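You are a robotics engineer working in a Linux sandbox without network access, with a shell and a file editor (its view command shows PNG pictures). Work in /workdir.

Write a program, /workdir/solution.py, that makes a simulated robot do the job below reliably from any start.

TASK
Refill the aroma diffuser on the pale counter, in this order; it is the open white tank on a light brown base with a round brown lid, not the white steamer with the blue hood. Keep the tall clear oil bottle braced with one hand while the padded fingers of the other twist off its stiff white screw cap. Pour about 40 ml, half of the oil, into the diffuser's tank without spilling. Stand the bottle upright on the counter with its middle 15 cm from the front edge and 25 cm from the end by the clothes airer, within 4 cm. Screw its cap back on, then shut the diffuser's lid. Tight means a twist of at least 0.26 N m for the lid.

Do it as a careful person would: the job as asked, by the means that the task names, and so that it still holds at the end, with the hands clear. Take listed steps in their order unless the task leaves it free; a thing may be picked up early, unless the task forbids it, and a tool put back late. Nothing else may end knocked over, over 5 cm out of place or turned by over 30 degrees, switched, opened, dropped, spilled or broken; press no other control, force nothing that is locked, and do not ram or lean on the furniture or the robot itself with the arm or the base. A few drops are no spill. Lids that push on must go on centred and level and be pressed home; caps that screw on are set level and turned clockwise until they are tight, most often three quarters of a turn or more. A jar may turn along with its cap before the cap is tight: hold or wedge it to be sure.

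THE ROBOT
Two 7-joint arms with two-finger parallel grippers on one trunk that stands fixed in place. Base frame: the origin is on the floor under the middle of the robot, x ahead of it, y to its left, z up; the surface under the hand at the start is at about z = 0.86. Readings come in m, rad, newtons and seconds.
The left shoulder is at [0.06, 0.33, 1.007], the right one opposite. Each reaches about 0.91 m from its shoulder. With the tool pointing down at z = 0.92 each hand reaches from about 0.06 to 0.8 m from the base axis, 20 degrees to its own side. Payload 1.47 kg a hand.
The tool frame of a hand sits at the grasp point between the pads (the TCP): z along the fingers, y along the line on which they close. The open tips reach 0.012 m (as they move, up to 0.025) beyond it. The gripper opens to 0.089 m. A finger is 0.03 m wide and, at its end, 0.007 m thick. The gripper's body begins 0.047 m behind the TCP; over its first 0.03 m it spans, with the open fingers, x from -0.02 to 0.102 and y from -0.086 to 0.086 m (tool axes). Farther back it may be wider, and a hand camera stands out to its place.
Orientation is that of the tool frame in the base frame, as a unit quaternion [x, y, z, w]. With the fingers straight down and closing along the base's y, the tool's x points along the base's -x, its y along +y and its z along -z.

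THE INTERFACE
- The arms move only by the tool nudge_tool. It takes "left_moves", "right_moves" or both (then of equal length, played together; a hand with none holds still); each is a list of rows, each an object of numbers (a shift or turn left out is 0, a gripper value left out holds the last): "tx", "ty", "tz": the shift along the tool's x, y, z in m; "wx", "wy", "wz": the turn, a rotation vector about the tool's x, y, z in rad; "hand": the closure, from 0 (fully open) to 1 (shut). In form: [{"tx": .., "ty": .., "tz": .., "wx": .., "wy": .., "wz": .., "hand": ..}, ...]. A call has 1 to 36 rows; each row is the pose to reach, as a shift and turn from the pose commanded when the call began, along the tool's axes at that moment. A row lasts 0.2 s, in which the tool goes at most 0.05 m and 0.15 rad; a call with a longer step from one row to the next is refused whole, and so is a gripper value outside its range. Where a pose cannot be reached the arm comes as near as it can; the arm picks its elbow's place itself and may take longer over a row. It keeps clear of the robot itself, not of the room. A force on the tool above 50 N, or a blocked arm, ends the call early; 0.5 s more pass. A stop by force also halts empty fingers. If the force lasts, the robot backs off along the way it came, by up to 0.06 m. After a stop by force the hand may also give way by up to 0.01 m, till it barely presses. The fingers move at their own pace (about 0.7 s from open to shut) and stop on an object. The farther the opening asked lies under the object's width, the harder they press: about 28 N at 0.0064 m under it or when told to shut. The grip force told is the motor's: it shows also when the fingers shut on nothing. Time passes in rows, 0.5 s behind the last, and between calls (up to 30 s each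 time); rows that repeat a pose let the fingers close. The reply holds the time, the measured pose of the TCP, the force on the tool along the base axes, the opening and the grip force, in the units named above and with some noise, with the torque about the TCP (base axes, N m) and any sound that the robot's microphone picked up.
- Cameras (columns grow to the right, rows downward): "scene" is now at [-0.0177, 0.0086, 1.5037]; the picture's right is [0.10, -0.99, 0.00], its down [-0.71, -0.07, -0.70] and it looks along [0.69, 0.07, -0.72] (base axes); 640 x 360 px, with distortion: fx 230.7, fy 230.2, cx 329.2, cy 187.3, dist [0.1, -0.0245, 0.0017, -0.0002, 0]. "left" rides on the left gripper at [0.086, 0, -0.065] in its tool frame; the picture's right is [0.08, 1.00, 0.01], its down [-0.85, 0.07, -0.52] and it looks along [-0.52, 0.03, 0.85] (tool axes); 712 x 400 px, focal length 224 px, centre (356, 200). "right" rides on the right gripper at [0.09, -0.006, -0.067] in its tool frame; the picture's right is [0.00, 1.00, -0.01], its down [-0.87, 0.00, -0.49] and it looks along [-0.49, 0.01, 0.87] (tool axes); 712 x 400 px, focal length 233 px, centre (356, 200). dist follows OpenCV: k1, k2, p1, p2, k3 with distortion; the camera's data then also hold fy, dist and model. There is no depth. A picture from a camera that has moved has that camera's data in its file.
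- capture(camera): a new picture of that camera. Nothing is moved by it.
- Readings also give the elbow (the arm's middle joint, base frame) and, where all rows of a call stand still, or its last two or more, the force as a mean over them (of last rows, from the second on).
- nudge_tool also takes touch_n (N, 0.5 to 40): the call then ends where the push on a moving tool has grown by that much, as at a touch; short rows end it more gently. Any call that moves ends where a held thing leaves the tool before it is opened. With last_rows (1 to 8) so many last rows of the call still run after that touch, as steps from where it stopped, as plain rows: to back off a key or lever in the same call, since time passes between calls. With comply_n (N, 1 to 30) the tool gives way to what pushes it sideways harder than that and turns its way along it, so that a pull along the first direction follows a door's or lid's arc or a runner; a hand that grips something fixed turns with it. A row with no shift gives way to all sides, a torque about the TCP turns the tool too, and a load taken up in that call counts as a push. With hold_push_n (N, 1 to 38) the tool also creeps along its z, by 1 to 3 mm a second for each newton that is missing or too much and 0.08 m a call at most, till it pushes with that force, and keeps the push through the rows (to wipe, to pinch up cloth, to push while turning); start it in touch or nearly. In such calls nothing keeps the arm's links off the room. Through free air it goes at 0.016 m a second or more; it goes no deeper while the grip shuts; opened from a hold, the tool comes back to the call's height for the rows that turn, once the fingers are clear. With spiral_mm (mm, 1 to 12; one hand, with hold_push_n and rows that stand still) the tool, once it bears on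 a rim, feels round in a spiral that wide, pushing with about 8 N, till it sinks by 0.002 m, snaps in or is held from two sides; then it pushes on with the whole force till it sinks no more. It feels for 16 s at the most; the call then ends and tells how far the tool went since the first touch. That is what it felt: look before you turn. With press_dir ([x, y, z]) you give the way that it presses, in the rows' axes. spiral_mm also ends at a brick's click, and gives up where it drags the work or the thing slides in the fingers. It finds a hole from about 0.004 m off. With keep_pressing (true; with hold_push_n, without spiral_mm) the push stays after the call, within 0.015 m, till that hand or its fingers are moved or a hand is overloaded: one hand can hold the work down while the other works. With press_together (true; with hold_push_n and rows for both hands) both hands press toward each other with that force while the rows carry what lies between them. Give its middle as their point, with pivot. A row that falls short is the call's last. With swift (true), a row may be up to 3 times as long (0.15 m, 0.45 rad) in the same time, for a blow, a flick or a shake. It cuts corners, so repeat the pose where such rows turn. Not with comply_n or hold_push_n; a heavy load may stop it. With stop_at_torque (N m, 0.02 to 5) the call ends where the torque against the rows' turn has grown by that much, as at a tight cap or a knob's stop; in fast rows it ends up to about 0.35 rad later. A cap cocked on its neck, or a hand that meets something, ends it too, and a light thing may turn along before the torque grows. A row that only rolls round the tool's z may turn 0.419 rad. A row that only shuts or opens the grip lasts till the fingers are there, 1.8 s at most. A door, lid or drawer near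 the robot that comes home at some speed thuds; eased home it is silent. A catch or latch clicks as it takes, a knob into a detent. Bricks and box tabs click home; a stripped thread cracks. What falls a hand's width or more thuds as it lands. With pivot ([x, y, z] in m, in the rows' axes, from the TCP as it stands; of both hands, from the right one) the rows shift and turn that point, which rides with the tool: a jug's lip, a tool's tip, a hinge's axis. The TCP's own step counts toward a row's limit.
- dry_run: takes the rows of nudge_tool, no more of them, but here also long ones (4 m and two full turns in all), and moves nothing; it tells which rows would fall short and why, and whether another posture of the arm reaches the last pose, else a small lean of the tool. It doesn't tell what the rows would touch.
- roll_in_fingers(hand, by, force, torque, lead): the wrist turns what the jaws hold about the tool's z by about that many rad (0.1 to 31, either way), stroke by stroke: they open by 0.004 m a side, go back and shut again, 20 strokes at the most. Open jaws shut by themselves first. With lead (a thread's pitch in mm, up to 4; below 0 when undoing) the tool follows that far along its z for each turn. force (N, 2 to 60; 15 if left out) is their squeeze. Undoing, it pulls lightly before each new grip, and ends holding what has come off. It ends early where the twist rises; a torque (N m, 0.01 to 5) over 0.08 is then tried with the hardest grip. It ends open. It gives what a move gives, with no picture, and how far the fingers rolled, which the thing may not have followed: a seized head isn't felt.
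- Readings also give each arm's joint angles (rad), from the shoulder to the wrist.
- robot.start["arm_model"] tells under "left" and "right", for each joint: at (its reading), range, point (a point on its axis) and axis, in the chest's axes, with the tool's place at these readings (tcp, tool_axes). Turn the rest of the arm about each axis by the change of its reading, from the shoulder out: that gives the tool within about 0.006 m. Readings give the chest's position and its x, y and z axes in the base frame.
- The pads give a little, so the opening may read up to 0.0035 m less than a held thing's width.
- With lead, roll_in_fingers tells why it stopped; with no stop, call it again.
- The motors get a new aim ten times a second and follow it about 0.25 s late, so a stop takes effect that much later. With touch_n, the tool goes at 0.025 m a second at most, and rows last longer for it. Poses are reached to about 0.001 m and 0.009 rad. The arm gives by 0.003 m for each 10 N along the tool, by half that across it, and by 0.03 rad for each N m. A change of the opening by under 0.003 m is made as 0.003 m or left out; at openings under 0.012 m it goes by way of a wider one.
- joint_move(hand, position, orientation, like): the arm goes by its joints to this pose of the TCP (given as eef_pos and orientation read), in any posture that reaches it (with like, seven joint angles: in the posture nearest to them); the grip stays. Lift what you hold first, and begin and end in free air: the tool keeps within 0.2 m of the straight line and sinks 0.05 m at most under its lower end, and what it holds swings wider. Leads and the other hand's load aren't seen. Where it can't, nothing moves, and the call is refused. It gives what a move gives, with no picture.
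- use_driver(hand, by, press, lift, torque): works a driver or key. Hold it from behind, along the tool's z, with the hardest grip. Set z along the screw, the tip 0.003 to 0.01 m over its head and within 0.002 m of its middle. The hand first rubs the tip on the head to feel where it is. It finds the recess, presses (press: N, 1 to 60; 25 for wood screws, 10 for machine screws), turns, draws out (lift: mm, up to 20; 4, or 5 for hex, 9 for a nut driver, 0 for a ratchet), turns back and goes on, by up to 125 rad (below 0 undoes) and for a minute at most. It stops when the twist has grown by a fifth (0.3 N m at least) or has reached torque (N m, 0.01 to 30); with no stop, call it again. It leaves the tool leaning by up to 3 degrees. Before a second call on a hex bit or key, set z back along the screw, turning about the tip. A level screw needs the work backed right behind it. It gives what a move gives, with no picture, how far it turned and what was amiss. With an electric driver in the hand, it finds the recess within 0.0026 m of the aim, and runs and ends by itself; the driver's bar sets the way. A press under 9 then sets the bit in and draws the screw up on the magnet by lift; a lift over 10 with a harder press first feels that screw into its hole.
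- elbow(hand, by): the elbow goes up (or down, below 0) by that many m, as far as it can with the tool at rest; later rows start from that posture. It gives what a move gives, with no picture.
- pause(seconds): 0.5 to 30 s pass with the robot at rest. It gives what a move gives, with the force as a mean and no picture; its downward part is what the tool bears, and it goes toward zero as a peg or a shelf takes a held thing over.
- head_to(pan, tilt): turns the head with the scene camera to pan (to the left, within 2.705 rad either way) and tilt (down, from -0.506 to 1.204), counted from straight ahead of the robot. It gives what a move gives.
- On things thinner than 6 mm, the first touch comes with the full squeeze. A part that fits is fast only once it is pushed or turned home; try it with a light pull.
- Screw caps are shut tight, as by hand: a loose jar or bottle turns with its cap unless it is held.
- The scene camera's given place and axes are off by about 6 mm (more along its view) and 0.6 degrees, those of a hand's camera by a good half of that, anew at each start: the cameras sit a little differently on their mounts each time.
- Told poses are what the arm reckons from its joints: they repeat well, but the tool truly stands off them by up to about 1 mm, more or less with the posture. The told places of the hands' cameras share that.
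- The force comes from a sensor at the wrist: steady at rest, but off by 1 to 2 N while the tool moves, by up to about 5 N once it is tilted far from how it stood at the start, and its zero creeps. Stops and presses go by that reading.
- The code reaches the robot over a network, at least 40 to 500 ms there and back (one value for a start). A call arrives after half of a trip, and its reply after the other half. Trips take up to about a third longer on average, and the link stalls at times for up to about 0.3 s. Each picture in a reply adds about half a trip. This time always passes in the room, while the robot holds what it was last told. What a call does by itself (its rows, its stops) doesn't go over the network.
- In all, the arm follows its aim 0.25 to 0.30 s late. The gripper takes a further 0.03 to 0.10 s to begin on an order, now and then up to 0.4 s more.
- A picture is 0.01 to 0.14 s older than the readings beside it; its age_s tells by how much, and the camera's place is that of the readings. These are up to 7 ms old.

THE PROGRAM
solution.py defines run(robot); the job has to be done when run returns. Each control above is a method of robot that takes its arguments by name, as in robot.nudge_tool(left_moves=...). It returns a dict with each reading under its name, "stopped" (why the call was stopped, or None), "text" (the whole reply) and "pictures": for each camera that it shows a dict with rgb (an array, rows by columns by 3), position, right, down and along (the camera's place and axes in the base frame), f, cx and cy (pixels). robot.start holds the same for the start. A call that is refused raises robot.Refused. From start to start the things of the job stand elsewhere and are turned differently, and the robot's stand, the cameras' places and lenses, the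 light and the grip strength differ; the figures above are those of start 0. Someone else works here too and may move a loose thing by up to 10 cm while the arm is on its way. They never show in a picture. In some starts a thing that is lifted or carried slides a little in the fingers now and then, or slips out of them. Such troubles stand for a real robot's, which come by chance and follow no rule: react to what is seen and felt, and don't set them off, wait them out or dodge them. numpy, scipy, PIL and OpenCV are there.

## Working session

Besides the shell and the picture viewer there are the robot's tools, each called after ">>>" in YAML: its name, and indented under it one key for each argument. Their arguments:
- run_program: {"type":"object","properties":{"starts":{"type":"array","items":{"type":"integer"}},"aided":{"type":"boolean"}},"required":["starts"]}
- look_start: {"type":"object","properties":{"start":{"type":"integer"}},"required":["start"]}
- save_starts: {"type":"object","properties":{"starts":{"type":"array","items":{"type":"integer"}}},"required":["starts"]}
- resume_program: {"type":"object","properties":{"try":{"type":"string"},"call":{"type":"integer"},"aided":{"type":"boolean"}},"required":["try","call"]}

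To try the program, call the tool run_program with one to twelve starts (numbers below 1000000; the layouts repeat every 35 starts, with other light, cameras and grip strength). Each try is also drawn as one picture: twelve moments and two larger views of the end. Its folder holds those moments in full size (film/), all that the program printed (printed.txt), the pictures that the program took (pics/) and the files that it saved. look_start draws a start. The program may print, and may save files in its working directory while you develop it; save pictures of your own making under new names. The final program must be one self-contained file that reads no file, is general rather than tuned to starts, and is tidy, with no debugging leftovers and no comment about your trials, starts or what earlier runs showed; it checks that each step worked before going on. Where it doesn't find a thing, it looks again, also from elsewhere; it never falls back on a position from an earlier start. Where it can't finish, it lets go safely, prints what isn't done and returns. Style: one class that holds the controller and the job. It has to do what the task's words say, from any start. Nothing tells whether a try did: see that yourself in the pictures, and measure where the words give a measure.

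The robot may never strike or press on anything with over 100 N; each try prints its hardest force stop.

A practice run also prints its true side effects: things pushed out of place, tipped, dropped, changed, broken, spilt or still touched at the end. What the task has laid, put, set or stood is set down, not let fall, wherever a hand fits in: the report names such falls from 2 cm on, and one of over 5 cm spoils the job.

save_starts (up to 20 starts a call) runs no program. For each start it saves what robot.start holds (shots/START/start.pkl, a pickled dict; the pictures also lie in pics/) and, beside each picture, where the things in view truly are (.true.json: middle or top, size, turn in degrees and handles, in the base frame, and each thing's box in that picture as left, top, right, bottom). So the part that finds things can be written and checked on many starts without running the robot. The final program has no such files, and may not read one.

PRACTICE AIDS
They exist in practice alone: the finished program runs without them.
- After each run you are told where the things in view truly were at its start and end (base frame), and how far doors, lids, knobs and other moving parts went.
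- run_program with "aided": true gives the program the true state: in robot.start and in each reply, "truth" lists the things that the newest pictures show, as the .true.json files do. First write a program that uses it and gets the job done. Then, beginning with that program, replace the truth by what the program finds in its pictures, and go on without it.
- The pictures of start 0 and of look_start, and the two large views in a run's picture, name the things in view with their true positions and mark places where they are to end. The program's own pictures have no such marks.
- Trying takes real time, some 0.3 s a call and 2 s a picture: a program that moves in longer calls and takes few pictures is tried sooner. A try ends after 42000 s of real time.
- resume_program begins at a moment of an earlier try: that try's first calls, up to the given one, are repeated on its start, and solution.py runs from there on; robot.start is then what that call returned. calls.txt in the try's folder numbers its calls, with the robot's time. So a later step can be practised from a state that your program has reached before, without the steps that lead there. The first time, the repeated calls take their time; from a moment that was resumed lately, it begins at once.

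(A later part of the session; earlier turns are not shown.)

```bash
cd /workdir; cat src/30_room.py src/35_bottle.py src/37_cap.py
```

```text
    # ------------------------------------------------------------------ finding the counter and its things

    def on_counter(self, depth, along, height=0.0):
        """The point this far behind the front edge, from the left end and above the top."""
        return self.corner + np.stack(np.broadcast_arrays(depth, -along, height), -1) @ self.counter_axes.T

    def counter_places(self, height=0.0, step=0.01):
        depth, along = self.grid(np.arange(0.06, 0.6, step), np.arange(0.05, 0.8, step)).T
        return self.on_counter(depth, along, height)

    def fit_counter(self, views, height):
        """Fit the front edge and the left end, where the pale top meets the dark below it."""
        def contrasts(rows, gap):
            corner = np.c_[rows[:, :2], np.full(len(rows), height)]
            back, along = self.heading(rows[:, 2]), self.heading(rows[:, 2] - 90)
            sums = []
            for run, inward, length in ((along, back, 0.8), (back, along, 0.3), (-along, back, 0.12)):
                steps = []
                for view in views:
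                    sees_side = np.sum((view["position"] - corner) * inward, -1, keepdims=True) < 0
                    edge = ((corner - COUNTER_THICKNESS * sees_side * UP)[:, None]
                            + np.linspace(0.01, length, 20)[:, None] * run[:, None])
                    inner, outer = (self.sample(view["light"], self.project(view, edge + side * inward[:, None]))
                                    for side in (gap, -gap))
                    steps.append(np.nan_to_num(np.tanh((inner - outer) / 0.6)).mean(1))
                sums.append(np.mean(steps, 0))
            return np.array([sums[0], sums[1] - 0.7 * np.maximum(sums[2], 0)])

        rows = self.grid(np.arange(0.06, 0.44, 0.025), np.arange(0.15, 0.55, 0.025), np.arange(-15, 16, 3.0))
        best = rows[contrasts(rows, 0.025).sum(0).argmax()]
        for gap in (0.012, 0.004):
            best, _ = self.search(lambda r: contrasts(r, gap).sum(0), best, [gap, gap, 100 * gap], 6, 80)
        self.corner, self.counter_axes = np.array([best[0], best[1], height]), self.turn(UP, best[2])
        return contrasts(best[None], 0.008).min()

    def find_neighbours(self, views):
        """The tall things near the job as (place, radius, height): the blue hood and the pink pump."""
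        found = []
        for name, limit, level, size, radius, height in (("warm", -0.22, 0.185, 0.05, 0.085, 0.24),
                                                         ("pink", 0.25, 0.14, 0.016, 0.035, 0.18)):
            def score(places):
                return np.mean([self.spot_contrast(view, name, places, size, limit) for view in views], 0)

            places = self.counter_places(level, 0.008)
            place, contrast = self.search(score, places[score(places).argmax()], [0.01] * 3, 6, 96)
            if contrast > 0.15:
                found.append((place, radius, height))
        return found

    def diffuser_poses(self, state):
        """Poses of the diffuser's foot and its lid; the state is (x, y, z, yaw, lid angle, two tilts)."""
        body = state[:3], self.turn([state[5], state[6], 0]) @ self.turn(UP, state[3])
        return body, self.chain(body, (HINGE, self.turn([0, 1, 0], state[4])))

    def with_lid(self, angle):
        return np.r_[self.diffuser[:4], angle, self.diffuser[5:]]

    def diffuser_parts(self, state):
        """Corner points of base, tank, lid and tab."""
        body, lid = self.diffuser_poses(state)
        return [self.place(pose, part) for pose, part in zip((body, body, lid, lid), self.diffuser_shape)]

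    def spot_diffuser(self, views):
        """Rough state of the open diffuser: a white tank on a brown base, beside a raised brown lid."""
        places, lid = self.counter_places(), self.counter_places(0.17)
        parts = ((1.0, [(0.066, y, 0.025) for y in (-0.035, -0.012, 0.012, 0.035)]
                  + [(0.02, y, 0.035) for y in (-0.064, 0.064)]),
                 (-0.6, [(0.05, y, z) for y in (-0.03, 0, 0.03) for z in (0.07, 0.1)]),
                 (-0.6, [(0.105, y, 0) for y in (-0.04, 0, 0.04)] + [(0.02, y, 0.02) for y in (-0.105, 0.105)]))
        body = np.mean([sum(weight * np.clip(self.read(view, "warm", self.facing(view, places, offsets)) / 0.25,
                                             -0.3, 1).mean(1) for weight, offsets in parts) for view in views], 0)
        raised = np.mean([self.spot_contrast(view, "warm", lid, 0.045, 0.25) for view in views], 0)
        bodies, lids = np.argsort(-body)[:150], np.argsort(-raised)[:300]
        apart = places[lids] - places[bodies, None]
        total = body[bodies, None] + raised[lids] - ((np.linalg.norm(apart, axis=-1) - 0.082) / 0.04) ** 2
        i, j = np.unravel_index(total.argmax(), total.shape)
        return np.array([*places[bodies[i]], self.azimuth(apart[i, j]), 90, 0, 0])

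    def fit_diffuser(self, views, state, rounds=2):
        """Refine the diffuser's state by matching its drawn shape to the warm maps; gives it and the match."""
        patches = []
        for view in views:
            pixels = self.project(view, np.vstack(self.diffuser_parts(state)))
            pad = 0.15 * np.ptp(pixels, axis=0).max()
            limit = view["warm"].shape[::-1]
            low, high = (np.clip(p, 0, limit).astype(int) for p in (pixels.min(0) - pad, pixels.max(0) + pad))
            if np.min(high - low) < 20:
                continue
            size = np.round((high - low) * 170 / np.max(high - low)).astype(int)
            warm, lit = (cv2.resize(view[name][low[1]:high[1], low[0]:high[0]], tuple(size.tolist()))
                         for name in ("warm", "lit"))
            warm = np.clip(warm, -0.12, 0.35)
            warm = (warm - np.sum(warm * lit) / (lit.sum() + 1)) * lit
            weight = 0.3 if view["camera"] == "scene" else 1.0
            patches.append((view, low, size / (high - low), warm / (np.linalg.norm(warm) + 1e-6), lit, weight))

        def match(trial):
            parts, total = self.diffuser_parts(trial), 0.0
            ends = np.cumsum([len(part) for part in parts])[:-1]
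            for view, low, zoom, warm, lit, weight in patches:
                pixels = (self.project(view, np.vstack(parts)) - low + 0.5) * zoom - 0.5
                drawn = np.zeros_like(warm)
                for corners, tint in zip(np.split(np.clip(pixels * 16, -3e4, 3e4).astype(np.int32), ends),
                                         (1.0, -0.3, 1.0, 1.0)):
                    cv2.fillConvexPoly(drawn, cv2.convexHull(corners), tint, shift=4)
                drawn *= lit
                power = np.vdot(drawn, drawn) - drawn.sum() ** 2 / (lit.sum() + 1)
                total += weight * np.vdot(drawn, warm) / np.sqrt(power + 1)
            return total / (sum(patch[-1] for patch in patches) + 1e-9)

        def cost(steps):
            trial = state + steps * scale
            tilt = np.hypot(*trial[5:])
            return (-match(trial) + 0.008 * tilt + level_weight * (trial[2] - self.corner[2] - 0.0012 * tilt) ** 2
                    + 0.002 * (trial[4] - np.clip(trial[4], 0, LID_OPEN)) ** 2)

        scale, level_weight = np.array([0.01, 0.01, 0.006, 12, 10, 2, 2]), 1000 if self.height_known else 20
        for _ in range(rounds):
            simplex = np.vstack([np.zeros(7), -np.eye(7)])
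            fit = minimize(cost, simplex[0], method="Nelder-Mead",
                           options=dict(initial_simplex=simplex, maxfev=220, xatol=0.03, fatol=1e-4))
            state, scale = state + fit.x * scale, -0.6 * scale
        return state, match(state)

    # ------------------------------------------------------------------ finding the bottle

    def line_map(self, view, blur):
        """The name of the view's map of thin blue lines, blurred by so many pixels."""
        name = "lines", blur
        if name not in view:
            lines = cv2.morphologyEx(-view["raw_warm"], cv2.MORPH_TOPHAT, np.ones((13, 13), np.uint8))
            lines = np.tanh(lines / 0.25)
            ridge = cv2.GaussianBlur(lines, (0, 0), blur) - cv2.GaussianBlur(lines, (0, 0), 4 + 1.5 * blur)
            view[name] = np.tanh(ridge * (1.5 + 1.5 * blur))
        return name

    def label_match(self, views, poses, blur, lines=None):
        """How well the blue lines at the label's edges, or a part of them, show where these bottle poses put them."""
        points = poses[0][:, None] + (self.label_lines if lines is None else lines) @ poses[1].swapaxes(1, 2)
        return np.mean([self.read(view, self.line_map(view, blur), points).mean(1) for view in views], 0)

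    def outline_match(self, views, feet, blur):
        """How well the sides, shoulders and caps of bottles that stand at these places show as edges."""
        heights = np.r_[0.02:0.115:5j, 0.13:0.165:4j, 0.188:0.212:5j][:, None] + [0, 0.001]
        side = np.stack([0 * heights, np.interp(heights, *zip(*BOTTLE_PROFILE)), heights], -1)
        sides = np.vstack([side, side * [1, -1, 1]]).swapaxes(0, 1)
        return np.mean([self.edge_strength(view, *(self.facing(view, feet, points) for points in sides), blur).mean(1)
                        + 0.5 * self.cap_match(view, feet + (CAP_TOP - CAP_LENGTH / 2) * UP, UP, blur) for view in views], 0)

    def spot_bottle(self, views):
        """Where on the counter both the bottle's outline and its label show best, and how well."""
        def score(feet):
            return self.outline_match(views, feet, 1.5) + 1.5 * self.label_match(views, (feet, np.eye(3)[None]), 3)

        places = np.vstack([self.counter_places(height, 0.008) for height in (-0.005, 0.005)])
        values = score(places)
        return places[values.argmax()], values.max()

    def fit_bottle(self, views, place, outline_weight=0.0):
        """Foot, yaw and match of the bottle that stands near a place."""
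        def score(blur):
            return lambda rows: (self.label_match(views, (rows[:, :3], self.turn(UP, rows[:, 3])), blur)
                                 + outline_weight * self.outline_match(views, rows[:, :3], 1.5)
                                 - 30 * (rows[:, 2] - self.corner[2]) ** 2)

        steps = np.arange(-0.015, 0.016, 0.005)
        rows = self.grid(place[0] + steps, place[1] + steps, place[2:], np.arange(0, 90, 15))
        row, _ = self.search(score(2), rows[score(3)(rows).argmax()], [0.004, 0.004, 0.006, 12], 6, 96)
        row, match = self.search(score(1), row, [0.003, 0.003, 0.003, 5], 10, 96)
        return row[:3], row[3], match

    def fit_held(self, view, guess):
        """The bottle's pose in the left hand's axes, and the match.

        The grip flattens the bottle a little. Oil bends the light, so lines that lie under it are left out.
        """
        grasp, up = self.place(guess, GRASP_HEIGHT * UP), view["tool"][1][2] @ guess[1]
        dry = (self.ring @ up > np.min(self.ring @ up) + 0.02) | (up[2] > 0.22)
        lines = self.label_lines if dry.all() else self.ring[dry]
        spread = np.array([0.012, 0.0015, 0.01, 4, 8, 1, 0.012])

        def poses(rows):
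            axes = self.turn(rows[..., 3:6]) @ guess[1]
            return grasp + rows[..., :3] - GRASP_HEIGHT * axes[..., 2], axes

        def drawn(rows):
            flat = np.diag([1, self.flattening(), 1]) + np.diag([0, 1, 0]) * rows[..., 6, None, None]
            return self.chain((view["tool"][0], view["tool"][1] @ flat), poses(rows))

        def misses(row, middles, weights):
            pixels = self.project(view, self.place(drawn(row), self.ring))
            across = self.unit(np.roll(pixels, 1, 0) - np.roll(pixels, -1, 0)) @ [[0, 1], [-1, 0]]
            return np.r_[dry * weights * np.sum((pixels - middles) * across, 1), 0.2 * row / spread]

        row = np.zeros(7)
        for blur, scale in ((8, 1.0), (3, 0.4)):
            row, _ = self.search(lambda rows: self.label_match([view], drawn(rows), blur, lines)
                                 - 0.005 * np.sum((rows / spread) ** 2, 1), row, scale * spread, 10, 160)
        for _ in range(4):
            seen = self.trace_ring(view, drawn(row))
            row = least_squares(misses, row, x_scale=spread, loss="cauchy", f_scale=0.4, args=seen).x
        view["bottle"] = drawn(row)
        foot, axes = poses(row)
        level = self.frame(axes[:, 2] * [1, 0, 1], axes[:, 0])
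        return (foot * [1, 0, 1], level), self.label_match([view], drawn(row[None]), 1.5, lines)[0]

    def flattening(self):
        return min(self.width("left") / (2 * BODY_HALF), 1.0)

    def trace_ring(self, view, pose):
        """Pixels in the middle of the label's upper blue line, near where a pose puts it, and their weights."""
        pixels = self.project(view, self.place(pose, self.ring[:, None] + np.linspace(-0.005, 0.005, 41)[:, None] * UP))
        blue = np.nan_to_num(self.sample(-view["raw_warm"], pixels))
        blue -= np.percentile(blue, 25, axis=1, keepdims=True)
        shares = np.maximum(blue - blue.max(1, keepdims=True) / 2, 1e-9)[..., None]
        return np.sum(shares * pixels, 1) / shares.sum(1), np.minimum(blue.max(1) / 0.3, 1)

    # ------------------------------------------------------------------ finding a fallen cap

    def cap_match(self, view, centres, axes, blur):
        """How well the rims and sides of caps with these centres and axes show as edges."""
        frames = self.frame(axes, view["position"] - centres).swapaxes(1, 2)
        circle, run = self.outline(CAP_RADIUS - 0.0005, 0), np.linspace(-0.5, 0.5, 7)[:, None] * CAP_LENGTH * UP
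        points = np.vstack([circle + run[0], circle + run[-1], run[1:-1] + circle[6], run[1:-1] + circle[18]])
        tangents = np.vstack([self.unit(np.cross(UP, circle))] * 2 + [UP] * 10)
        rays = (frames @ (view["position"] - centres)[..., None])[:, None, :, 0] - points
        shown = (np.sum((rays * points)[..., :2], -1) > 0) | (rays[..., 2] * points[:, 2] > 0) | (tangents[:, 2] > 0)
        lines = (centres[:, None] + (points + step * tangents) @ frames for step in (0, 0.001))
        return np.sum(shown * self.edge_strength(view, *lines, blur), 1) / 46

    def fit_cap(self, views, place):
        """Centre, axis and match of a cap that stands or lies on the counter near a place."""
        found, steps = [], np.arange(-0.016, 0.017, 0.004)
        for dip, height, azimuths in ((-90, CAP_LENGTH / 2, [0]), (0, CAP_RADIUS, np.arange(0, 180, 20))):
            def score(blur):
                return lambda rows: (np.mean([self.cap_match(view, rows[:, :3], self.heading(rows[:, 3], dip), blur)
                                              for view in views], 0) - 2000 * (rows[:, 2] - self.corner[2] - height) ** 2)

            rows = self.grid(place[0] + steps, place[1] + steps, [self.corner[2] + height], azimuths)
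            row, match = self.search(score(0.7), rows[score(2)(rows).argmax()], [0.002, 0.002, 0.002, 8], 8, 64)
            found.append((np.array([*row[:2], rows[0, 2]]), self.heading(row[3], dip), match))
        return max(found, key=lambda entry: entry[2])

    def spot_cap(self, view):
        """The best fit of a cap to the small pale things that have bare counter round them."""
        pale = (np.hypot(view["warm"], view["pink"]) < 0.15) & (view["light"] > np.median(view["light"]) - 0.9)
        detail = np.minimum(gaussian_filter(np.hypot(*np.gradient(view["light"])), 1.5) / 0.05, 1)
        view["marked"], view["bare"] = pale * detail, pale * (1 - detail)
        places = self.on_counter(*self.grid(np.arange(0.01, WALL_DEPTH, 0.008), np.arange(0.01, 1.1, 0.008)).T, CAP_RADIUS)
        marked, bare = (self.read(view, name, places[:, None] + self.outline(radius, 0)).mean(1)
                        for name, radius in (("marked", CAP_RADIUS), ("bare", 0.045)))
        values, found = marked * bare, []
        for _ in range(4):
            place = places[values.argmax()]
            centre, axis, match = self.fit_cap([view], place)
            found.append((centre, axis, match * values.max()))
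            values[np.linalg.norm(places - place, axis=1) < 0.04] = 0
        return max(found, key=lambda entry: entry[2])

    def closed_end(self, views, centre, axis):
        """The cap's axis, turned toward its closed end; the open one looks dark inside."""
        view = max(views, key=lambda entry: abs(axis @ (entry["position"] - centre)))
        axis = axis * np.sign(axis @ (view["position"] - centre))
        end = self.place((centre, self.frame(axis, self.heading(45, 45))), self.outline(0.007, CAP_LENGTH / 2))
        inside, around = (np.median(self.read(view, "light", points)) for points in (end, centre + self.outline(0.04, 0)))
        return -axis if inside < around - 0.42 else axis
```

```bash
cd /workdir; cat src/50_take.py src/55_cap.py
```

```text
    # ------------------------------------------------------------------ looking round

    def survey(self):
        """Calibrate the hand cameras, then find the counter and what stands on it."""
        views = [self.make_view(*pair) for pair in self.robot.start["pictures"].items()]
        for view in views:
            if view["camera"] in HANDS:
                self.calibrate_camera(view)
        pan, tilt = self.reading["head pan, tilt"]
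        for glance in (0.4, -0.4, None):
            if self.fit_counter(views, COUNTER_HEIGHT) > 0.1:
                break
            if glance is None:
                raise RuntimeError("the counter's corner was not found")
            self.reading = self.robot.head_to(pan=pan + glance, tilt=tilt + 0.15)
            views.append(self.look("scene"))
        for hand in HANDS[::-1]:
            self.follow(hand, [self.post(hand)])
        self.raise_left_elbow()
        self.face_the_work()
        later = [self.look(camera) for camera in CAMERAS]
        self.fit_counter(views + later, COUNTER_HEIGHT)
        self.neighbours = self.find_neighbours(views + later)
        self.find_diffuser(later)

    def face_the_work(self):
        pan = np.radians(self.azimuth(self.on_counter(0.35, 0.35)))
        self.reading = self.robot.head_to(pan=float(pan), tilt=0.8)

    def best_diffuser(self, views, guesses):
        return max((self.fit_diffuser(views, guess) for guess in [*guesses, self.spot_diffuser(views)]),
                   key=lambda pair: pair[1])

    def find_diffuser(self, views, lid_angles=()):
        """Find the diffuser where it was last seen, also with its lid at other angles, or open anywhere else."""
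        known = [] if self.diffuser is None else [self.with_lid(angle) for angle in (self.diffuser[4], *lid_angles)]
        for pan in (None, 0.3, -0.3):
            if pan is not None:
                self.reading = self.robot.head_to(pan=pan, tilt=0.7)
                views = [self.look("scene"), self.look("right")]
            state, match = self.best_diffuser(views, known)
            if match > 0.4:
                self.diffuser = state
                return
        raise RuntimeError("the diffuser was not found")

    def differs(self, state):
        """Whether a state is too far from the diffuser's for both to be the same."""
        return np.linalg.norm(state[:2] - self.diffuser[:2]) > 0.02 or abs(self.wrap(state[3] - self.diffuser[3])) > 15

    def update_diffuser(self, cameras):
        """Find the diffuser anew in a clear view; tells whether it has moved."""
        known = self.diffuser
        self.find_diffuser([self.look(camera) for camera in cameras])
        if self.differs(known):
            return True
        self.diffuser = known
        return False

    def diffuser_seems_moved(self):
        """Whether the diffuser, which an arm may partly hide, shows clearly better somewhere else."""
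        views = [self.look("scene"), self.look("right")]
        state, match = self.best_diffuser(views, [self.diffuser])
        return self.differs(state) and match > max(self.fit_diffuser(views, self.diffuser, 0)[1] + 0.1, 0.3)

    def find_bottle(self, last=None):
        """Foot and yaw of the standing bottle; the left camera alone tells them best once it is near."""
        for attempt in range(3):
            close = self.look("left")
            found = None if last is None else self.bottle_near(close, last)
            if found:
                return found
            views = [close, self.look("scene"), self.look("right")]
            place, match = self.spot_bottle(views)
            found = self.bottle_near(close, place)
            if found or match > 0.38:
                return found or self.fit_bottle(views, place, 0.3)[:2]
            if attempt == 0:
                for hand in HANDS:
                    self.withdraw(hand)
            elif attempt == 1:
                self.travel("left", [(self.on_counter(0.2, 0.25, 0.3), self.pointing(-80, 25))])
        raise RuntimeError("the bottle was not found standing")

    def bottle_near(self, view, place):
        """Foot and yaw of the bottle if a view shows it from close by at about this place."""
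        if np.linalg.norm(view["position"] - place) > 0.36:
            return None
        foot, yaw, match = self.fit_bottle([view], place)
        return (foot, yaw) if match > 0.25 else None

    # ------------------------------------------------------------------ taking the bottle

    def approach_poses(self, foot, azimuth):
        """The left hand's stations on its way to the bottle; the last is the grasp."""
        grasp, between = foot + GRASP_HEIGHT * UP, (azimuth - 85) / 2
        return [(grasp - back * self.heading(a) + rise * UP, self.pointing(a))
                for a, back, rise in ((between, 0.17, 0.1), (azimuth, 0.125, 0.04), (azimuth, 0.08, 0), (azimuth, 0.001, 0))]

    def above_cap(self, foot, twist=0.0, rise=0.0):
        return foot + (CAP_GRIP_HEIGHT + rise) * UP, self.pointing(USUAL_AZIMUTH["right"] + twist, 90)

    def rate_grasps(self, feet, azimuths):
        """The room for the left hand to take the bottle from these sides and for the right to reach its cap."""
        ways = self.routes("left", [self.approach_poses(*pair) for pair in zip(feet, azimuths)], 3)
        tops = self.routes("right", [[self.above_cap(foot, rise=0.05)] for foot in feet])
        return np.minimum(self.rate_paths("left", ways, OPEN_HAND_BALLS, self.neighbours),
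                          self.rate_paths("right", tops, HAND_BALLS, self.neighbours, first=-1))

    def take_bottle(self):
        """Close the left hand on two flat sides of the bottle, looking anew at each station on the way."""
        for hand in HANDS:
            self.withdraw(hand)
        station, seen, resets = 0, None, 0
        for _ in range(16):
            foot, yaw = self.find_bottle(seen)
            if station and np.linalg.norm(foot - seen) > 0.025:
                self.shift("left", 0.04 * UP - 0.05 * self.pose("left")[1][:, 2])
                station = 0
                continue
            seen, self.corner[2] = foot, foot[2]
            if station == 0:
                faces = self.wrap(yaw + 90, 90) - 90
                skews = np.array([0, -4, 4, -8, 8])
                room = self.rate_grasps([foot] * len(skews), faces + skews)
                best = np.argmax(np.minimum(room, 0.015) - 0.001 * np.abs(skews))
                if room[best] < 0.01 - 0.004 * resets:
                    self.make_room(foot, yaw)
                    resets += 1
                    continue
                azimuth, skew = faces + skews[best], skews[best]
            azimuth += self.wrap(yaw + skew - azimuth, 90)
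            poses = self.approach_poses(foot, azimuth)
            if station < len(poses) - 1:
                self.follow("left", [poses[station]], 0.12)
                station += 1
            else:
                return self.close_on_bottle(poses[-1], (foot, self.turn(UP, azimuth - skew)))
        raise RuntimeError("the hand does not get to the bottle")

    def close_on_bottle(self, grasp, bottle):
        if self.follow("left", [(self.place(grasp, -0.06 * UP), grasp[1]), grasp], touch=8):
            raise RuntimeError("the left hand met something on its way")
        self.grip("left", 1.0)
        foot, axes = self.chain(self.inverse(self.pose("left")), bottle)
        held, match = self.fit_held(self.look("left"), (foot * [1, 0, 1], axes))
        if not self.holds_bottle() or match < 0.12:
            raise RuntimeError("the fingers missed the bottle")
        self.held, self.height_known = held, True

    def holds_bottle(self):
        return 0.05 < self.width("left") < 0.082

    def check_hold(self):
        """See how the bottle sits in the fingers now; gives the view."""
        view = self.look("left")
        held, match = self.fit_held(view, self.held)
        if match > 0.12:
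            self.held = held
        return view

    def bottle_stands(self):
        return self.bottle_pose()[0][2] < self.corner[2] + 0.012

    def lift_bottle(self):
        if self.bottle_stands():
            self.shift("left", 0.04 * UP, speed=0.04)
        self.check_hold()

    def bottle_pose(self):
        return self.chain(self.pose("left"), self.held)

    def bottle_columns(self):
        """The held bottle as upright things (place, radius, height) that the arms keep off."""
        foot = self.bottle_pose()[0]
        return [(foot, radius, foot[2] - self.corner[2] + top) for radius, top in ((0.045, 0.15), (0.024, CAP_TOP))]

    def make_room(self, foot, yaw):
        """Stand the shut bottle so that the left hand can get at it."""
        options = self.grid(np.arange(-0.12, 0.05, 0.04), np.arange(-0.12, 0.13, 0.04), [-100, -88, -76])
        feet = foot + options * [1, 1, 0]
        depth = (feet - self.corner) @ self.counter_axes[:, 0]
        room = np.min([self.rate_grasps(feet, options[:, 2]), depth - 0.08, np.full(len(feet), 0.018),
                       self.room_distance(feet + 0.09 * UP, self.neighbours) - 0.06], 0)
        best = np.argmax(room - 0.05 * np.linalg.norm(options[:, :2], axis=1) - 1e-4 * np.abs(options[:, 2] + 88))
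        self.move_by_cap(foot, feet[best], self.wrap(options[best, 2] - yaw, 90))

    def move_by_cap(self, foot, goal, twist):
        """With the right hand on its cap, lift the shut bottle a little and stand it elsewhere."""
        self.travel("right", [self.above_cap(foot, -twist / 2, 0.06)])
        if np.linalg.norm(self.find_bottle()[0] - foot) < 0.015:
            self.follow("right", [self.above_cap(foot, -twist / 2)], 0.05)
            self.grip("right", 1.0)
        if self.holds_cap():
            self.follow("right", [self.above_cap(foot, -twist / 2, 0.008), self.above_cap(goal, twist / 2, 0.008)], 0.06, 25)
            self.shift("right", -0.012 * UP, speed=0.008, touch=4)
        self.withdraw("right")

    # ------------------------------------------------------------------ the cap

    def on_neck(self, rise=0.0):
        """The right hand's pose on the cap of the held bottle, or so far above it."""
        return self.place(self.bottle_pose(), self.neck_offset + (CAP_GRIP_HEIGHT + rise) * UP), self.pointing(140, 90)

    def holds_cap(self):
        return abs(self.width("right") - 2 * CAP_RADIUS) < 0.003

    def turn_cap(self, sense, torque, wanted):
        """Roll the cap in the fingers; tells whether that ended for the wanted reason."""
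        self.reading = self.robot.roll_in_fingers(hand="right", by=12 * sense, force=60, lead=CAP_LEAD * sense, torque=torque)
        self.cap_turn += self.reading["fingers rolled"]
        return wanted in (self.reading["stopped"] or "")

    def lift_cap(self):
        """Undo the cap that is between the fingers and lift it off the neck."""
        if not self.turn_cap(-1, 2.0, "come off"):
            raise RuntimeError("the cap did not come off")
        self.cap_state, self.cap_turn = "loose", 0.0
        self.neck_offset = self.place(self.inverse(self.bottle_pose()), self.pose("right")[0]) * [1, 1, 0]
        self.grip("right", 1.0)
        if self.shift("right", 0.04 * UP, touch=10) or not self.holds_cap():
            raise RuntimeError("the cap could not be lifted")

    def grip_at_neck(self):
        """Close the right hand where the cap sits on the bottle; tells whether it is there."""
        self.withdraw("right")
        self.travel("right", [self.on_neck(0.05)])
        self.follow("right", [self.on_neck()], 0.05)
        self.grip("right", 1.0)
        if not self.holds_cap():
            self.withdraw("right")
        return self.holds_cap()

    def unscrew_cap(self):
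        """Take the cap off. If it had come loose before and isn't on the neck, it has fallen and is fetched later."""
        if self.grip_at_neck():
            self.lift_cap()
        elif self.cap_state == "tight":
            raise RuntimeError("the fingers missed the cap")
        self.hold_cap_aside()
        self.cap_state = "off"

    def hold_cap_aside(self):
        """Keep the cap upright out of the way, with the diffuser in view beside the fingers."""
        place = self.on_counter(0.2, 0.6, 0.28)
        azimuths = self.azimuth(self.diffuser[:3] - place) + np.array([135, 125, 115, 100])
        self.travel("right", [(place, axes) for axes in self.pointing(azimuths, 90)], speed=0.12)

    def put_cap_down(self, azimuths=(60, 30, 90), dip=90):
        """Set the cap on the counter with the hand pointing this way."""
        self.travel("right", [(self.on_counter(*CAP_SPOT, 0.06), axes) for axes in self.pointing(azimuths, dip)])
        self.shift("right", -0.05 * UP, speed=0.015, touch=3)
        self.grip("right", 0.0)
        self.shift("right", 0.06 * UP)

    def look_down(self, place, height):
        """A view of the right camera straight down on a place, from this height over the counter."""
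        eye, mount = np.r_[place[:2], self.corner[2] + height], self.inverse(self.mounts["right"])[0]
        self.travel("right", [(eye - axes @ mount, axes) for axes in self.pointing([60, 20, 100, -20], 60)])
        return self.look("right")

    def find_cap(self):
        """Centre and axis, toward the closed end, of the cap that lies on the counter."""
        for depth, along in ((0.22, 0.45), (0.2, 0.68), (0.2, 0.28), (0.36, 0.52), (0.1, 0.55), (0.15, 0.88)):
            centre, _, match = self.spot_cap(self.look_down(self.on_counter(depth, along), 0.4))
            if match > 0.22:
                views = [self.look_down(centre - 0.1 * self.heading(azimuth), 0.28) for azimuth in (0, 90)]
                centre, axis, match = self.fit_cap(views, centre)
                if match > 0.5:
                    return centre, self.closed_end(views, centre, axis)
        raise RuntimeError("the fallen cap was not found")

    def pick_cap_up(self):
        """Take the cap off the counter, if possible so that raising the fingers rights it; gives its axis in the hand."""
        self.grip("right", 0.0)
        centre, axis = self.find_cap()
        if abs(axis[2]) > 0.5:
            aims = self.grid([90] if axis[2] > 0 else [115, 105], [70, 115, 25, 160, -20])
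        else:
            aims = np.vstack([self.grid([110, 90], [0, -15, 15]), self.grid([90], [180, 165, 195])]) + [0, self.azimuth(axis)]
        above = np.r_[centre[:2], self.corner[2] + 0.068]
        self.travel("right", [(above, self.pointing(azimuth, dip)) for dip, azimuth in aims])
        if self.fit_cap([self.look("right")], centre)[2] > 0.35:
            if not self.shift("right", -0.04 * UP, touch=5):
                self.grip("right", 1.0)
            self.shift("right", 0.04 * UP, speed=0.06)
        return axis @ self.pose("right")[1]

    def fetch_cap(self):
        """Pick the fallen cap up; until it is upright, it is turned and set down again."""
        self.lift_bottle()
        self.travel("left", [(self.on_counter(0.18, 0.09, 0.2), self.pointing(USUAL_AZIMUTH["left"]))], speed=0.1)
        for _ in range(6):
            toward_camera, _, toward_tips = self.pick_cap_up()
            if not self.holds_cap():
                continue
            if toward_tips < -0.9:
                return self.hold_cap_aside()
            if toward_camera < -0.5:
                self.put_cap_down((170, 10), 90)
            else:
                self.put_cap_down(dip=25)
                self.unwind_right_arm()
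        raise RuntimeError("the fallen cap could not be picked up")

    def seat_cap(self):
        """Lower the cap over the neck. Where it lands on the rim, the torque tells which way to go."""
        offset = self.neck_offset
        self.travel("right", [self.on_neck(0.05)], speed=0.12)
        for _ in range(10):
            self.follow("right", [self.on_neck(0.042)], 0.05, rest=3)
            free = np.array(self.reading["right_ft_torque"])
            self.follow("right", [self.on_neck(-0.014)], 0.01, touch=5)
            if not self.holds_cap():
                raise RuntimeError("the cap has slipped from the fingers")
            if self.pose("right")[0][2] < self.on_neck(0.013)[0][2]:
                self.cap_state = "loose"
                return
            self.shift("right", -0.005 * UP, speed=0.01, rest=3)
            lean = np.cross(UP, np.array(self.reading["right_ft_torque"]) - free)
            self.shift("right", 0.01 * UP, speed=0.03)
            self.neck_offset = self.neck_offset + 0.0015 * self.unit(lean) @ self.bottle_pose()[1]
        self.neck_offset = offset
        self.shift("right", 0.03 * UP)
        self.put_cap_down()
        raise RuntimeError("the cap does not go over the neck")

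    def screw_cap_on(self):
        """Seat the cap and turn it tight; one that binds too early sits askew and is taken off again."""
        if self.bottle_stands() and not self.holds_cap():
            self.cap_state = "loose" if self.grip_at_neck() else "off"
        if not (self.bottle_stands() and self.holds_cap()):
            self.stand_bottle()
        if self.cap_state == "off":
            self.seat_cap()
        if not self.turn_cap(1, CAP_TORQUE, "rose to the torque"):
            raise RuntimeError("the cap does not get tight")
        if self.cap_turn < 2.5:
            self.lift_cap()
            self.cap_state = "off"
            raise RuntimeError("the cap sits askew")
        self.neighbours += self.bottle_columns()
        self.cap_state, self.held = "tight", None
```

```bash
cd /workdir; cat src/58_oil.py src/60_pour.py; cat dev/rj.py dev/ed.py dev/mk.sh dev/harness.py
```

```text
    # ------------------------------------------------------------------ the oil

    def gauge_oil(self, view):
        """The volume in the tilted bottle, from the oil's edge against the label; None where no edge shows."""
        up = self.bottle_pose()[1][2]
        wall = self.outline(INNER_HALF, 0, BODY_SQUARENESS, 120)
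        lowest = np.min(wall @ up)
        rise = (wall @ up - lowest) / up[2]
        edge, tips = (wall - rise[:, None] * UP)[rise < 0.025], np.arange(0.035, 0.125, 0.0002)
        pixels = self.project(view, self.place(view["bottle"], edge + tips[:, None, None] * UP))
        yellow = np.nan_to_num(self.sample(view["raw_warm"] / 2 - view["raw_pink"], pixels))
        yellow = np.clip(yellow - np.percentile(yellow[-200:], 40), 0, 0.2).mean(1)
        steps = yellow[:-20] - yellow[20:]
        if steps.max() < 0.04:
            return None
        across = np.arange(-0.0395, 0.04, 0.001)
        floor = self.grid(across, across, [0])
        floor = floor[np.linalg.norm(floor, BODY_SQUARENESS, 1) < INNER_HALF]
        return np.maximum(tips[steps.argmax() + 10] - INNER_FLOOR - (floor @ up - lowest) / up[2], 0).sum()

    def measure_oil(self):
        """Let the oil settle and gauge it; what is expected counts as one more reading."""
        self.reading = self.robot.pause(seconds=1.5)
        volumes = [self.gauge_oil(self.check_hold()) for _ in range(2)]
        self.oil = np.median([self.oil] + [volume for volume in volumes if volume is not None])

    # ------------------------------------------------------------------ pouring

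    def pour_poses(self, plans, tilts):
        """Bottle poses (plan, step) with the mouth over the tank.

        A plan is (azimuth of the pour, the bottle's yaw from that, the mouth's height over the rim,
        its shifts away from the lid and short of the middle, and the bow of the way there in x, y, z).
        """
        toward, tilts = self.heading(plans[:, :1]), np.asarray(tilts, float)[None]
        axes = self.turn(np.cross(UP, toward), tilts) @ self.turn(UP, plans[:, :1] + plans[:, 1:2])
        rim = self.place(self.diffuser_poses(self.diffuser)[0], [-1, 0, 0] * plans[:, None, 3:4] + RIM_HEIGHT * UP)
        away = np.maximum(POUR_START - tilts, 0)[..., None] * 0.002
        mouth = rim + (plans[:, None, 2:3] + away) * UP - (plans[:, None, 4:5] + away) * toward
        return mouth - MOUTH_HEIGHT * axes[..., 2], axes

    def carry_poses(self, plans, bottle, steps=9):
        """Bottle poses (plan, step) from a pose that is tilted straight ahead to the tank, at that same tilt."""
        share = np.arange(1, steps + 1) / steps
        first = self.azimuth(bottle[1][:, 2])
        pour = first + (plans[:, :1] - first) * share
        axes = (self.turn(np.cross(UP, self.heading(pour)), CARRY_TILT) @ self.turn(UP, pour + plans[:, 1:2] * share))
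        grasp = GRASP_HEIGHT * UP, np.eye(3)
        start, end = self.chain(bottle, grasp)[0], self.chain(self.pour_poses(plans, [CARRY_TILT]), grasp)[0]
        way = start + (end - start) * share[:, None] + plans[:, None, 5:] * np.sin(np.pi * share)[:, None]
        return way - GRASP_HEIGHT * axes[..., 2], axes

    def plan_pour(self):
        """The plan that leaves room for hand and bottle and keeps the mouth low over the tank's middle."""
        def room(plans, first=0):
            poses = zip(self.carry_poses(plans, self.bottle_pose()), self.pour_poses(plans, [POUR_START, 107]))
            paths = self.chain([np.concatenate(parts, 1) for parts in poses], self.inverse(self.held))
            return self.rate_paths("left", paths, self.loaded_balls(), self.neighbours, first=first)

        def score(plans, first=0):
            plans[:, 2:5] = np.clip(plans[:, 2:5], [0.042, 0, 0.008], [0.1, 0.014, 0.022])
            return (np.minimum(room(plans, first), 0.02) - plans[:, 2:5] @ [0.15, 0.4, 0] - 0.4 * np.abs(plans[:, 4] - 0.012)
                    - 0.01 * np.linalg.norm(plans[:, 5:], axis=1) - 5e-5 * np.abs(self.wrap(plans[:, 1], 90)))

        plans = self.grid(np.arange(-170, 130, 10), np.arange(-105, 106, 15), [0.045, 0.09], [0.008], [0.014], [0], [0], [0])
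        plans[:, 0] -= plans[:, 1]
        bows = self.grid([0], [0], [0], [0], [0], [0, -0.07, -0.14], [0, -0.08, 0.08, 0.16], [0.01, 0.06, 0.11])
        values, found = score(plans, -3), []
        for _ in range(8):
            plan = plans[values.argmax()]
            values[np.abs(plans[:, :2] - plan[:2]).max(1) < 20] = -np.inf
            plan, _ = self.search(lambda rows: score(rows, -3), plan, [8, 10, 0.015, 0.005, 0.004, 0, 0, 0], 8, 64)
            plan = plan + bows[score(plan + bows).argmax()]
            found.append(self.search(score, plan, [2, 3, 0.004, 0.002, 0.002, 0.03, 0.03, 0.02], 8, 64))
            if found[-1][1] > 0.01:
                break
        plan = max(found, key=lambda pair: pair[1])[0][None]
        return plan, room(plan)[0]

    def loaded_balls(self):
        return np.vstack([OPEN_HAND_BALLS, np.c_[self.place(self.held, BOTTLE_BALLS[:, :3]), BOTTLE_BALLS[:, 3]]])

    def carry(self, poses, spin=30.0):
        """Move the held bottle through these poses."""
        self.follow("left", [self.chain(pose, self.inverse(self.held)) for pose in poses], 0.12, spin)

    def ready_pose(self):
        """The bottle in the free air over the front of the counter, tilted straight ahead."""
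        axes = self.turn(UP, USUAL_AZIMUTH["left"]) @ self.turn([0, 1, 0], CARRY_TILT)
        return self.on_counter(0.14, 0.26, 0.2) - GRASP_HEIGHT * axes[:, 2], axes

    def pour_oil(self):
        """Gauge the oil, pour, and gauge again until enough has gone."""
        self.lift_bottle()
        self.travel("left", [self.chain(self.ready_pose(), self.inverse(self.held))], speed=0.12, spin=30)
        self.measure_oil()
        if self.oil_to_keep is None:
            self.oil_to_keep = self.oil - (DOSE + self.oil / 2) / 2
        tilt, tipped = EMPTY_TILT - self.oil_to_keep / KEPT_PER_DEGREE, True
        for _ in range(5):
            if self.oil < self.oil_to_keep + 5:
                return
            self.raise_left_elbow()
            false_alarm = not self.update_diffuser(("scene", "right")) and not tipped
            tipped = self.visit_tank(tilt, watchful=not false_alarm)
            if tipped:
                self.measure_oil()
                tilt += np.clip((self.oil - self.oil_to_keep) / KEPT_PER_DEGREE, 0, 2)
        raise RuntimeError("too little oil has gone into the tank")

    def visit_tank(self, tilt, watchful):
        """Carry the bottle to the tank, tip it and bring it back; gives False if the diffuser moved meanwhile."""
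        plan, room = self.plan_pour()
        if room < -0.005:
            raise RuntimeError("there is no room to pour")
        way, passed = list(zip(*(part[0] for part in self.carry_poses(plan, self.bottle_pose())))), [self.bottle_pose()]
        try:
            for leg in (way[:5], way[5:]):
                self.carry(leg)
                passed += leg
                self.check_hold()
                if watchful and self.diffuser_seems_moved():
                    return False
            self.tip(plan, tilt)
            return True
        finally:
            self.carry(passed[::-1])

    def tip(self, plan, tilt):
        """Tip the bottle to this tilt and back, making up for any slide in the fingers."""
        def through(tilts, spin):
            self.carry(zip(*(part[0] for part in self.pour_poses(plan, tilts))), spin)

        through([82, POUR_START], 20)
        self.oil = self.oil_to_keep
        for _ in range(2):
            self.check_hold()
            through([tilt], 6)
        through([POUR_START], 25)
        through([82, CARRY_TILT], 25)

    def stand_bottle(self):
        """Stand the bottle at its place and brace it there; a fallen cap is taken out of the way first."""
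        if not self.holds_cap():
            self.fetch_cap()
        self.set_bottle_down()
        self.grip("left", 0.0)
        self.grip("left", 1.0)
        self.held = self.held[0], self.frame([1, 0, 0], UP)
        self.check_hold()
        foot, axes = self.bottle_pose()
        if not self.holds_bottle() or np.linalg.norm(foot - self.on_counter(*GOAL)) > 0.02 or axes[2, 2] < 0.998:
            raise RuntimeError("the bottle does not stand at its place")

    def set_bottle_down(self):
        axes = self.pointing(USUAL_AZIMUTH["left"])
        self.travel("left", [(self.on_counter(*GOAL, 0.025) - axes @ self.held[0], axes)], speed=0.1, spin=30)
        self.raise_left_elbow()
        if not self.shift("left", -0.04 * UP, speed=0.01, touch=4):
            raise RuntimeError("the bottle did not meet the counter")

from mont import *; import sol,types,pickle,glob,os
np.set_printoptions(precision=3,suppress=True,linewidth=200); UP=np.array([0,0,1.])
def rj(run,n):
    """job state, view and truth at shot n of a run"""
    d=sorted(glob.glob(f'/workdir/runs/{run}'))[0]; r=load(run,n)
    J=sol.DiffuserRefill(types.SimpleNamespace(start=pickle.load(open(d+'/start.pkl','rb')))); J.__dict__.update({k:x for k,x in r['state'].items() if k not in('label_lines','diffuser_shape')})
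    (c,p),=r['pictures'].items(); return J,J.make_view(c,p),r['truth']
def shots(run,pat=''):
    d=sorted(glob.glob(f'/workdir/runs/{run}'))[0]
    return sorted(int(os.path.basename(f).split('_')[0][1:]) for f in glob.glob(d+'/c[0-9]*%s*.pkl'%pat))
def gray(m,lo,hi): return cv2.cvtColor(np.clip((m-lo)/(hi-lo)*255,0,255).astype(np.uint8),cv2.COLOR_GRAY2BGR)
def dots(im,u,c=(0,0,255),fx=1,o=(0,0),r=1):
    for p in (u.reshape(-1,2)-o+.5)*fx-.5:
        if np.all(np.abs(p)<5000): cv2.circle(im,tuple(int(round(x)) for x in p),r,c,-1)
    return im
def why(J,f):
    import mock
    c=J.__class__; J.__class__=mock.M; J.follow=lambda *a,**k:0
    try: f()
    except RuntimeError as e: print(e)
    print(int(J.last[2].max()*1e3),J.why()); J.__class__=c
import glob
def sub(old,new,count=1):
    hits=[f for f in sorted(glob.glob('/workdir/src/*.py')) if old in open(f).read()]
    n=sum(open(f).read().count(old) for f in hits)
    assert n==count or (count==0 and n),(n,old[:70])
    for f in hits: s=open(f).read(); open(f,'w').write(s.replace(old,new))
def method(name,new):
    import re
    for f in sorted(glob.glob('/workdir/src/*.py')):
        s=open(f).read(); m=re.search(r'^(    @\w+\n)?    def %s\(.*?(?=^    (@|def |# ---)|^\ndef |\Z)'%name,s,re.S|re.M)
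        if m: open(f,'w').write(s[:m.start()]+(new.strip('\n')+'\n\n' if new else '')+s[m.end():]); return
    assert 0,name
#!/bin/bash
# dev build: mk.sh "DRY=1, FROM='x', TRY='007_start0'"
cd /workdir; cat src/*.py > dev/sol.py; (cat dev/sol.py; echo; echo "CFG = dict($1)"; cat dev/harness.py) > solution.py; python -m py_compile solution.py


# ======================= dev harness
import pickle, traceback, time, os
np.set_printoptions(precision=3, suppress=True, linewidth=220)
LOG = open("log.txt", "w")
def log(*a): print(*a, file=LOG, flush=True)
def mm(v): return (np.asarray(v) * 1e3).round(1).tolist()

class Proxy:
    def __init__(s, robot, start):
        s._r, s.start, s.Refused, s.n, s.t, s.truth = robot, start, robot.Refused, 0, 0.0, {}
        s.note(robot.start)
    def note(s, r):
        s.t = r.get("time_s", s.t)
        for t in r.get("truth") or []: s.truth[t["name"]] = dict(t, call=s.n)
    def __getattr__(s, name):
        def call(**k):
            r = getattr(s._r, name)(**k); s.n += 1; s.note(r)
            who = [f.name for f in traceback.extract_stack() if f.name not in ("call", "wrapped", "run", "<module>", "<listcomp>", "follow", "look", "attempt", "<genexpr>") and f.filename == call.__code__.co_filename]
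            short = {a: (len(v) if a.endswith("moves") else v) for a, v in k.items()}
            extra = [l for l in r.get("text", "").split("\n") if any(w in l for w in ("heard", "leant", "short", "left the", "rolled", "slid"))]
            hand = k.get("hand") or ("left" if "left_moves" in k else "right" if "right_moves" in k else None)
            st = ""
            if hand: st = "p%s w%.1f F%s" % (np.array(r[hand + "_eef_pos"]), r[hand + "_grip_width"] * 1e3, np.round(r[hand + "_wrist_force"], 1))
            log("#%d t%.1f %s %s %s %s %s %s" % (s.n, s.t, "/".join(dict.fromkeys(who)), name, list(short.values()), st, r.get("stopped") or "", extra or ""))
            return r
        return call

class Dev(DiffuserRefill):
    shots = 0
    def state(s): return {k: v for k, v in s.__dict__.items() if k not in ("robot", "dbg", "hollow", "ring", "label_lines", "diffuser_shape")}
    def look(s, camera):
        r = s.robot.capture(camera=camera); Dev.shots += 1
        who = [f.name for f in traceback.extract_stack() if f.name not in ("look", "<listcomp>")][-1]
        rd = {k: v for k, v in s.reading.items() if k not in ("pictures", "arm_model")}
        pickle.dump(dict(pictures={camera: r["pictures"][camera]}, truth=dict(s.robot.truth), call=s.robot.n, state=dict(s.state(), reading=rd)), open("c%02d_%s_%s.pkl" % (Dev.shots, camera, who), "wb"))
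        log("   shot", Dev.shots)
        return s.make_view(camera, r["pictures"][camera])
    def arm_frames(s, hand, joints):
        s.dbg = joints; return super().arm_frames(hand, joints)
    def follow(s, hand, poses, *a, **k):
        s.trace_arm(hand, s.routes(hand, [poses], 6)); q = s.dbg[0]
        try: return super().follow(hand, poses, *a, **k)
        finally:
            real = np.array(s.reading[hand + "_joint angles"])
            if np.abs(real - q).max() > 0.06: log("   joints", real.round(2), "predicted", q.round(2))
    def spot_bottle(s, views):
        r = super().spot_bottle(views); log("   spot", r[0], "%.2f" % r[1]); return r
    def fit_bottle(s, *a):
        r = super().fit_bottle(*a); t = s.robot.truth.get("diffuser oil bottle")
        log("   bottle", r[0], "yaw %.1f match %.2f" % r[1:], *(("err", mm(r[0] + [0, 0, .1065] - t["centre"]), round(s.wrap(r[1] - t["yaw"], 90), 1), "age", s.robot.n - t["call"]) if t else ()))
        if CFG.get("TRUE") and t and t["call"] > s.robot.n - 3 and (np.linalg.norm(r[0] + [0, 0, .1065] - t["centre"]) > .02 or r[2] <= .1):
            log("   OVERRIDE"); return np.array(t["centre"]) - [0, 0, .1065], t["yaw"], 1.0
        return r
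    def fit_held(s, view, guess):
        r = super().fit_held(view, guess); t = s.robot.truth.get("diffuser oil bottle"); b = s.chain(view["tool"], r[0])
        log("   held", mm(s.place(r[0], GRASP_HEIGHT * UP)), r[0][1][:, 2], "match %.2f" % r[1], *(("err(tool)", mm((s.place(b, .1065 * UP) - t["centre"]) @ view["tool"][1]), "age", s.robot.n - t["call"]) if t else ()))
        return r
    def find_diffuser(s, *a, **k):
        r = super().find_diffuser(*a, **k); t = s.robot.truth.get("aroma diffuser"); h = s.robot.truth.get("aroma diffuser hood"); d = s.diffuser
        log("   diffuser", d, *(("err", mm(d[:3] + [0, 0, .0575] - t["centre"]), round(s.wrap(d[3] - 90 - t["yaw"]), 1), "lid", h and h["now"], "age", s.robot.n - t["call"]) if t else ()))
        return r
    def gauge_oil(s, view):
        r = super().gauge_oil(view); log("   gauge", r); return None if CFG.get("DRY") else r
    def spot_cap(s, view):
        r = super().spot_cap(view); t = s.robot.truth.get("lid") or {}; log("   cap", *r, [t.get(k) for k in ("centre", "yaw", "tilt")]); return r
    def fit_cap(s, views, place):
        r = super().fit_cap(views, place)
        if traceback.extract_stack()[-2].name != "spot_cap": log("   fitcap", *r)
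        return r
    def closed_end(s, *a):
        r = super().closed_end(*a); log("   end", r); return r
    def diffuser_seems_moved(s):
        r = super().diffuser_seems_moved()
        if r: log("   ALARM")
        return r
    def plan_pour(s):
        r = super().plan_pour(); log("   pour plan", r); return r
    def plan_lid(s):
        r = super().plan_lid(); log("   lid plan", r[:2], r[2][-1][1][:, 2]); return r
    def tip(s, plan, tilt, *a, **k):
        log("   tip", tilt)
        if CFG.get("DRY"): s.oil = s.oil_to_keep; return
        t = s.robot.t; super().tip(plan, tilt, *a, **k); log("   tipped", "%.1f" % (s.robot.t - t))

def phase(name):
    def wrapped(s, *a, **k):
        if CFG.get("FROM") and not getattr(Dev, "live", False):
            if name != CFG["FROM"]: return
            Dev.live = True
        if name == CFG.get("STOP"): raise SystemError("stop")
        pickle.dump((s.state(), s.robot.n), open("state_%s.pkl" % name, "wb")); log("==", name, "after call", s.robot.n, "cpu %.0f" % time.process_time())
        try: return getattr(DiffuserRefill, name)(s, *a, **k)
        except (RuntimeError, s.robot.Refused) as e: log("TROUBLE", name, str(e)[:150]); raise
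    setattr(Dev, name, wrapped)
for _n in ("survey", "take_bottle", "unscrew_cap", "pour_oil", "stand_bottle", "screw_cap_on", "shut_lid", "check_bottle_place"): phase(_n)

def run(robot):
    old = "/workdir/runs/%s/" % CFG.get("TRY")
    start = pickle.load(open(old + "start.pkl", "rb")) if CFG.get("FROM") else robot.start
    pickle.dump(start, open("start.pkl", "wb"))
    J = Dev(Proxy(robot, start))
    if CFG.get("FROM"):
        state, J.robot.n = pickle.load(open(old + "state_%s.pkl" % CFG["FROM"], "rb")); J.__dict__.update(state)
    try: exec(open("/workdir/dev/" + CFG["EXP"]).read(), dict(globals(), J=J)) if CFG.get("EXP") else J.run()
    except Exception as e:
        log(traceback.format_exc()); print("FAILED", repr(e)[:200])
    print("calls", J.robot.n, "t", J.robot.t)
```

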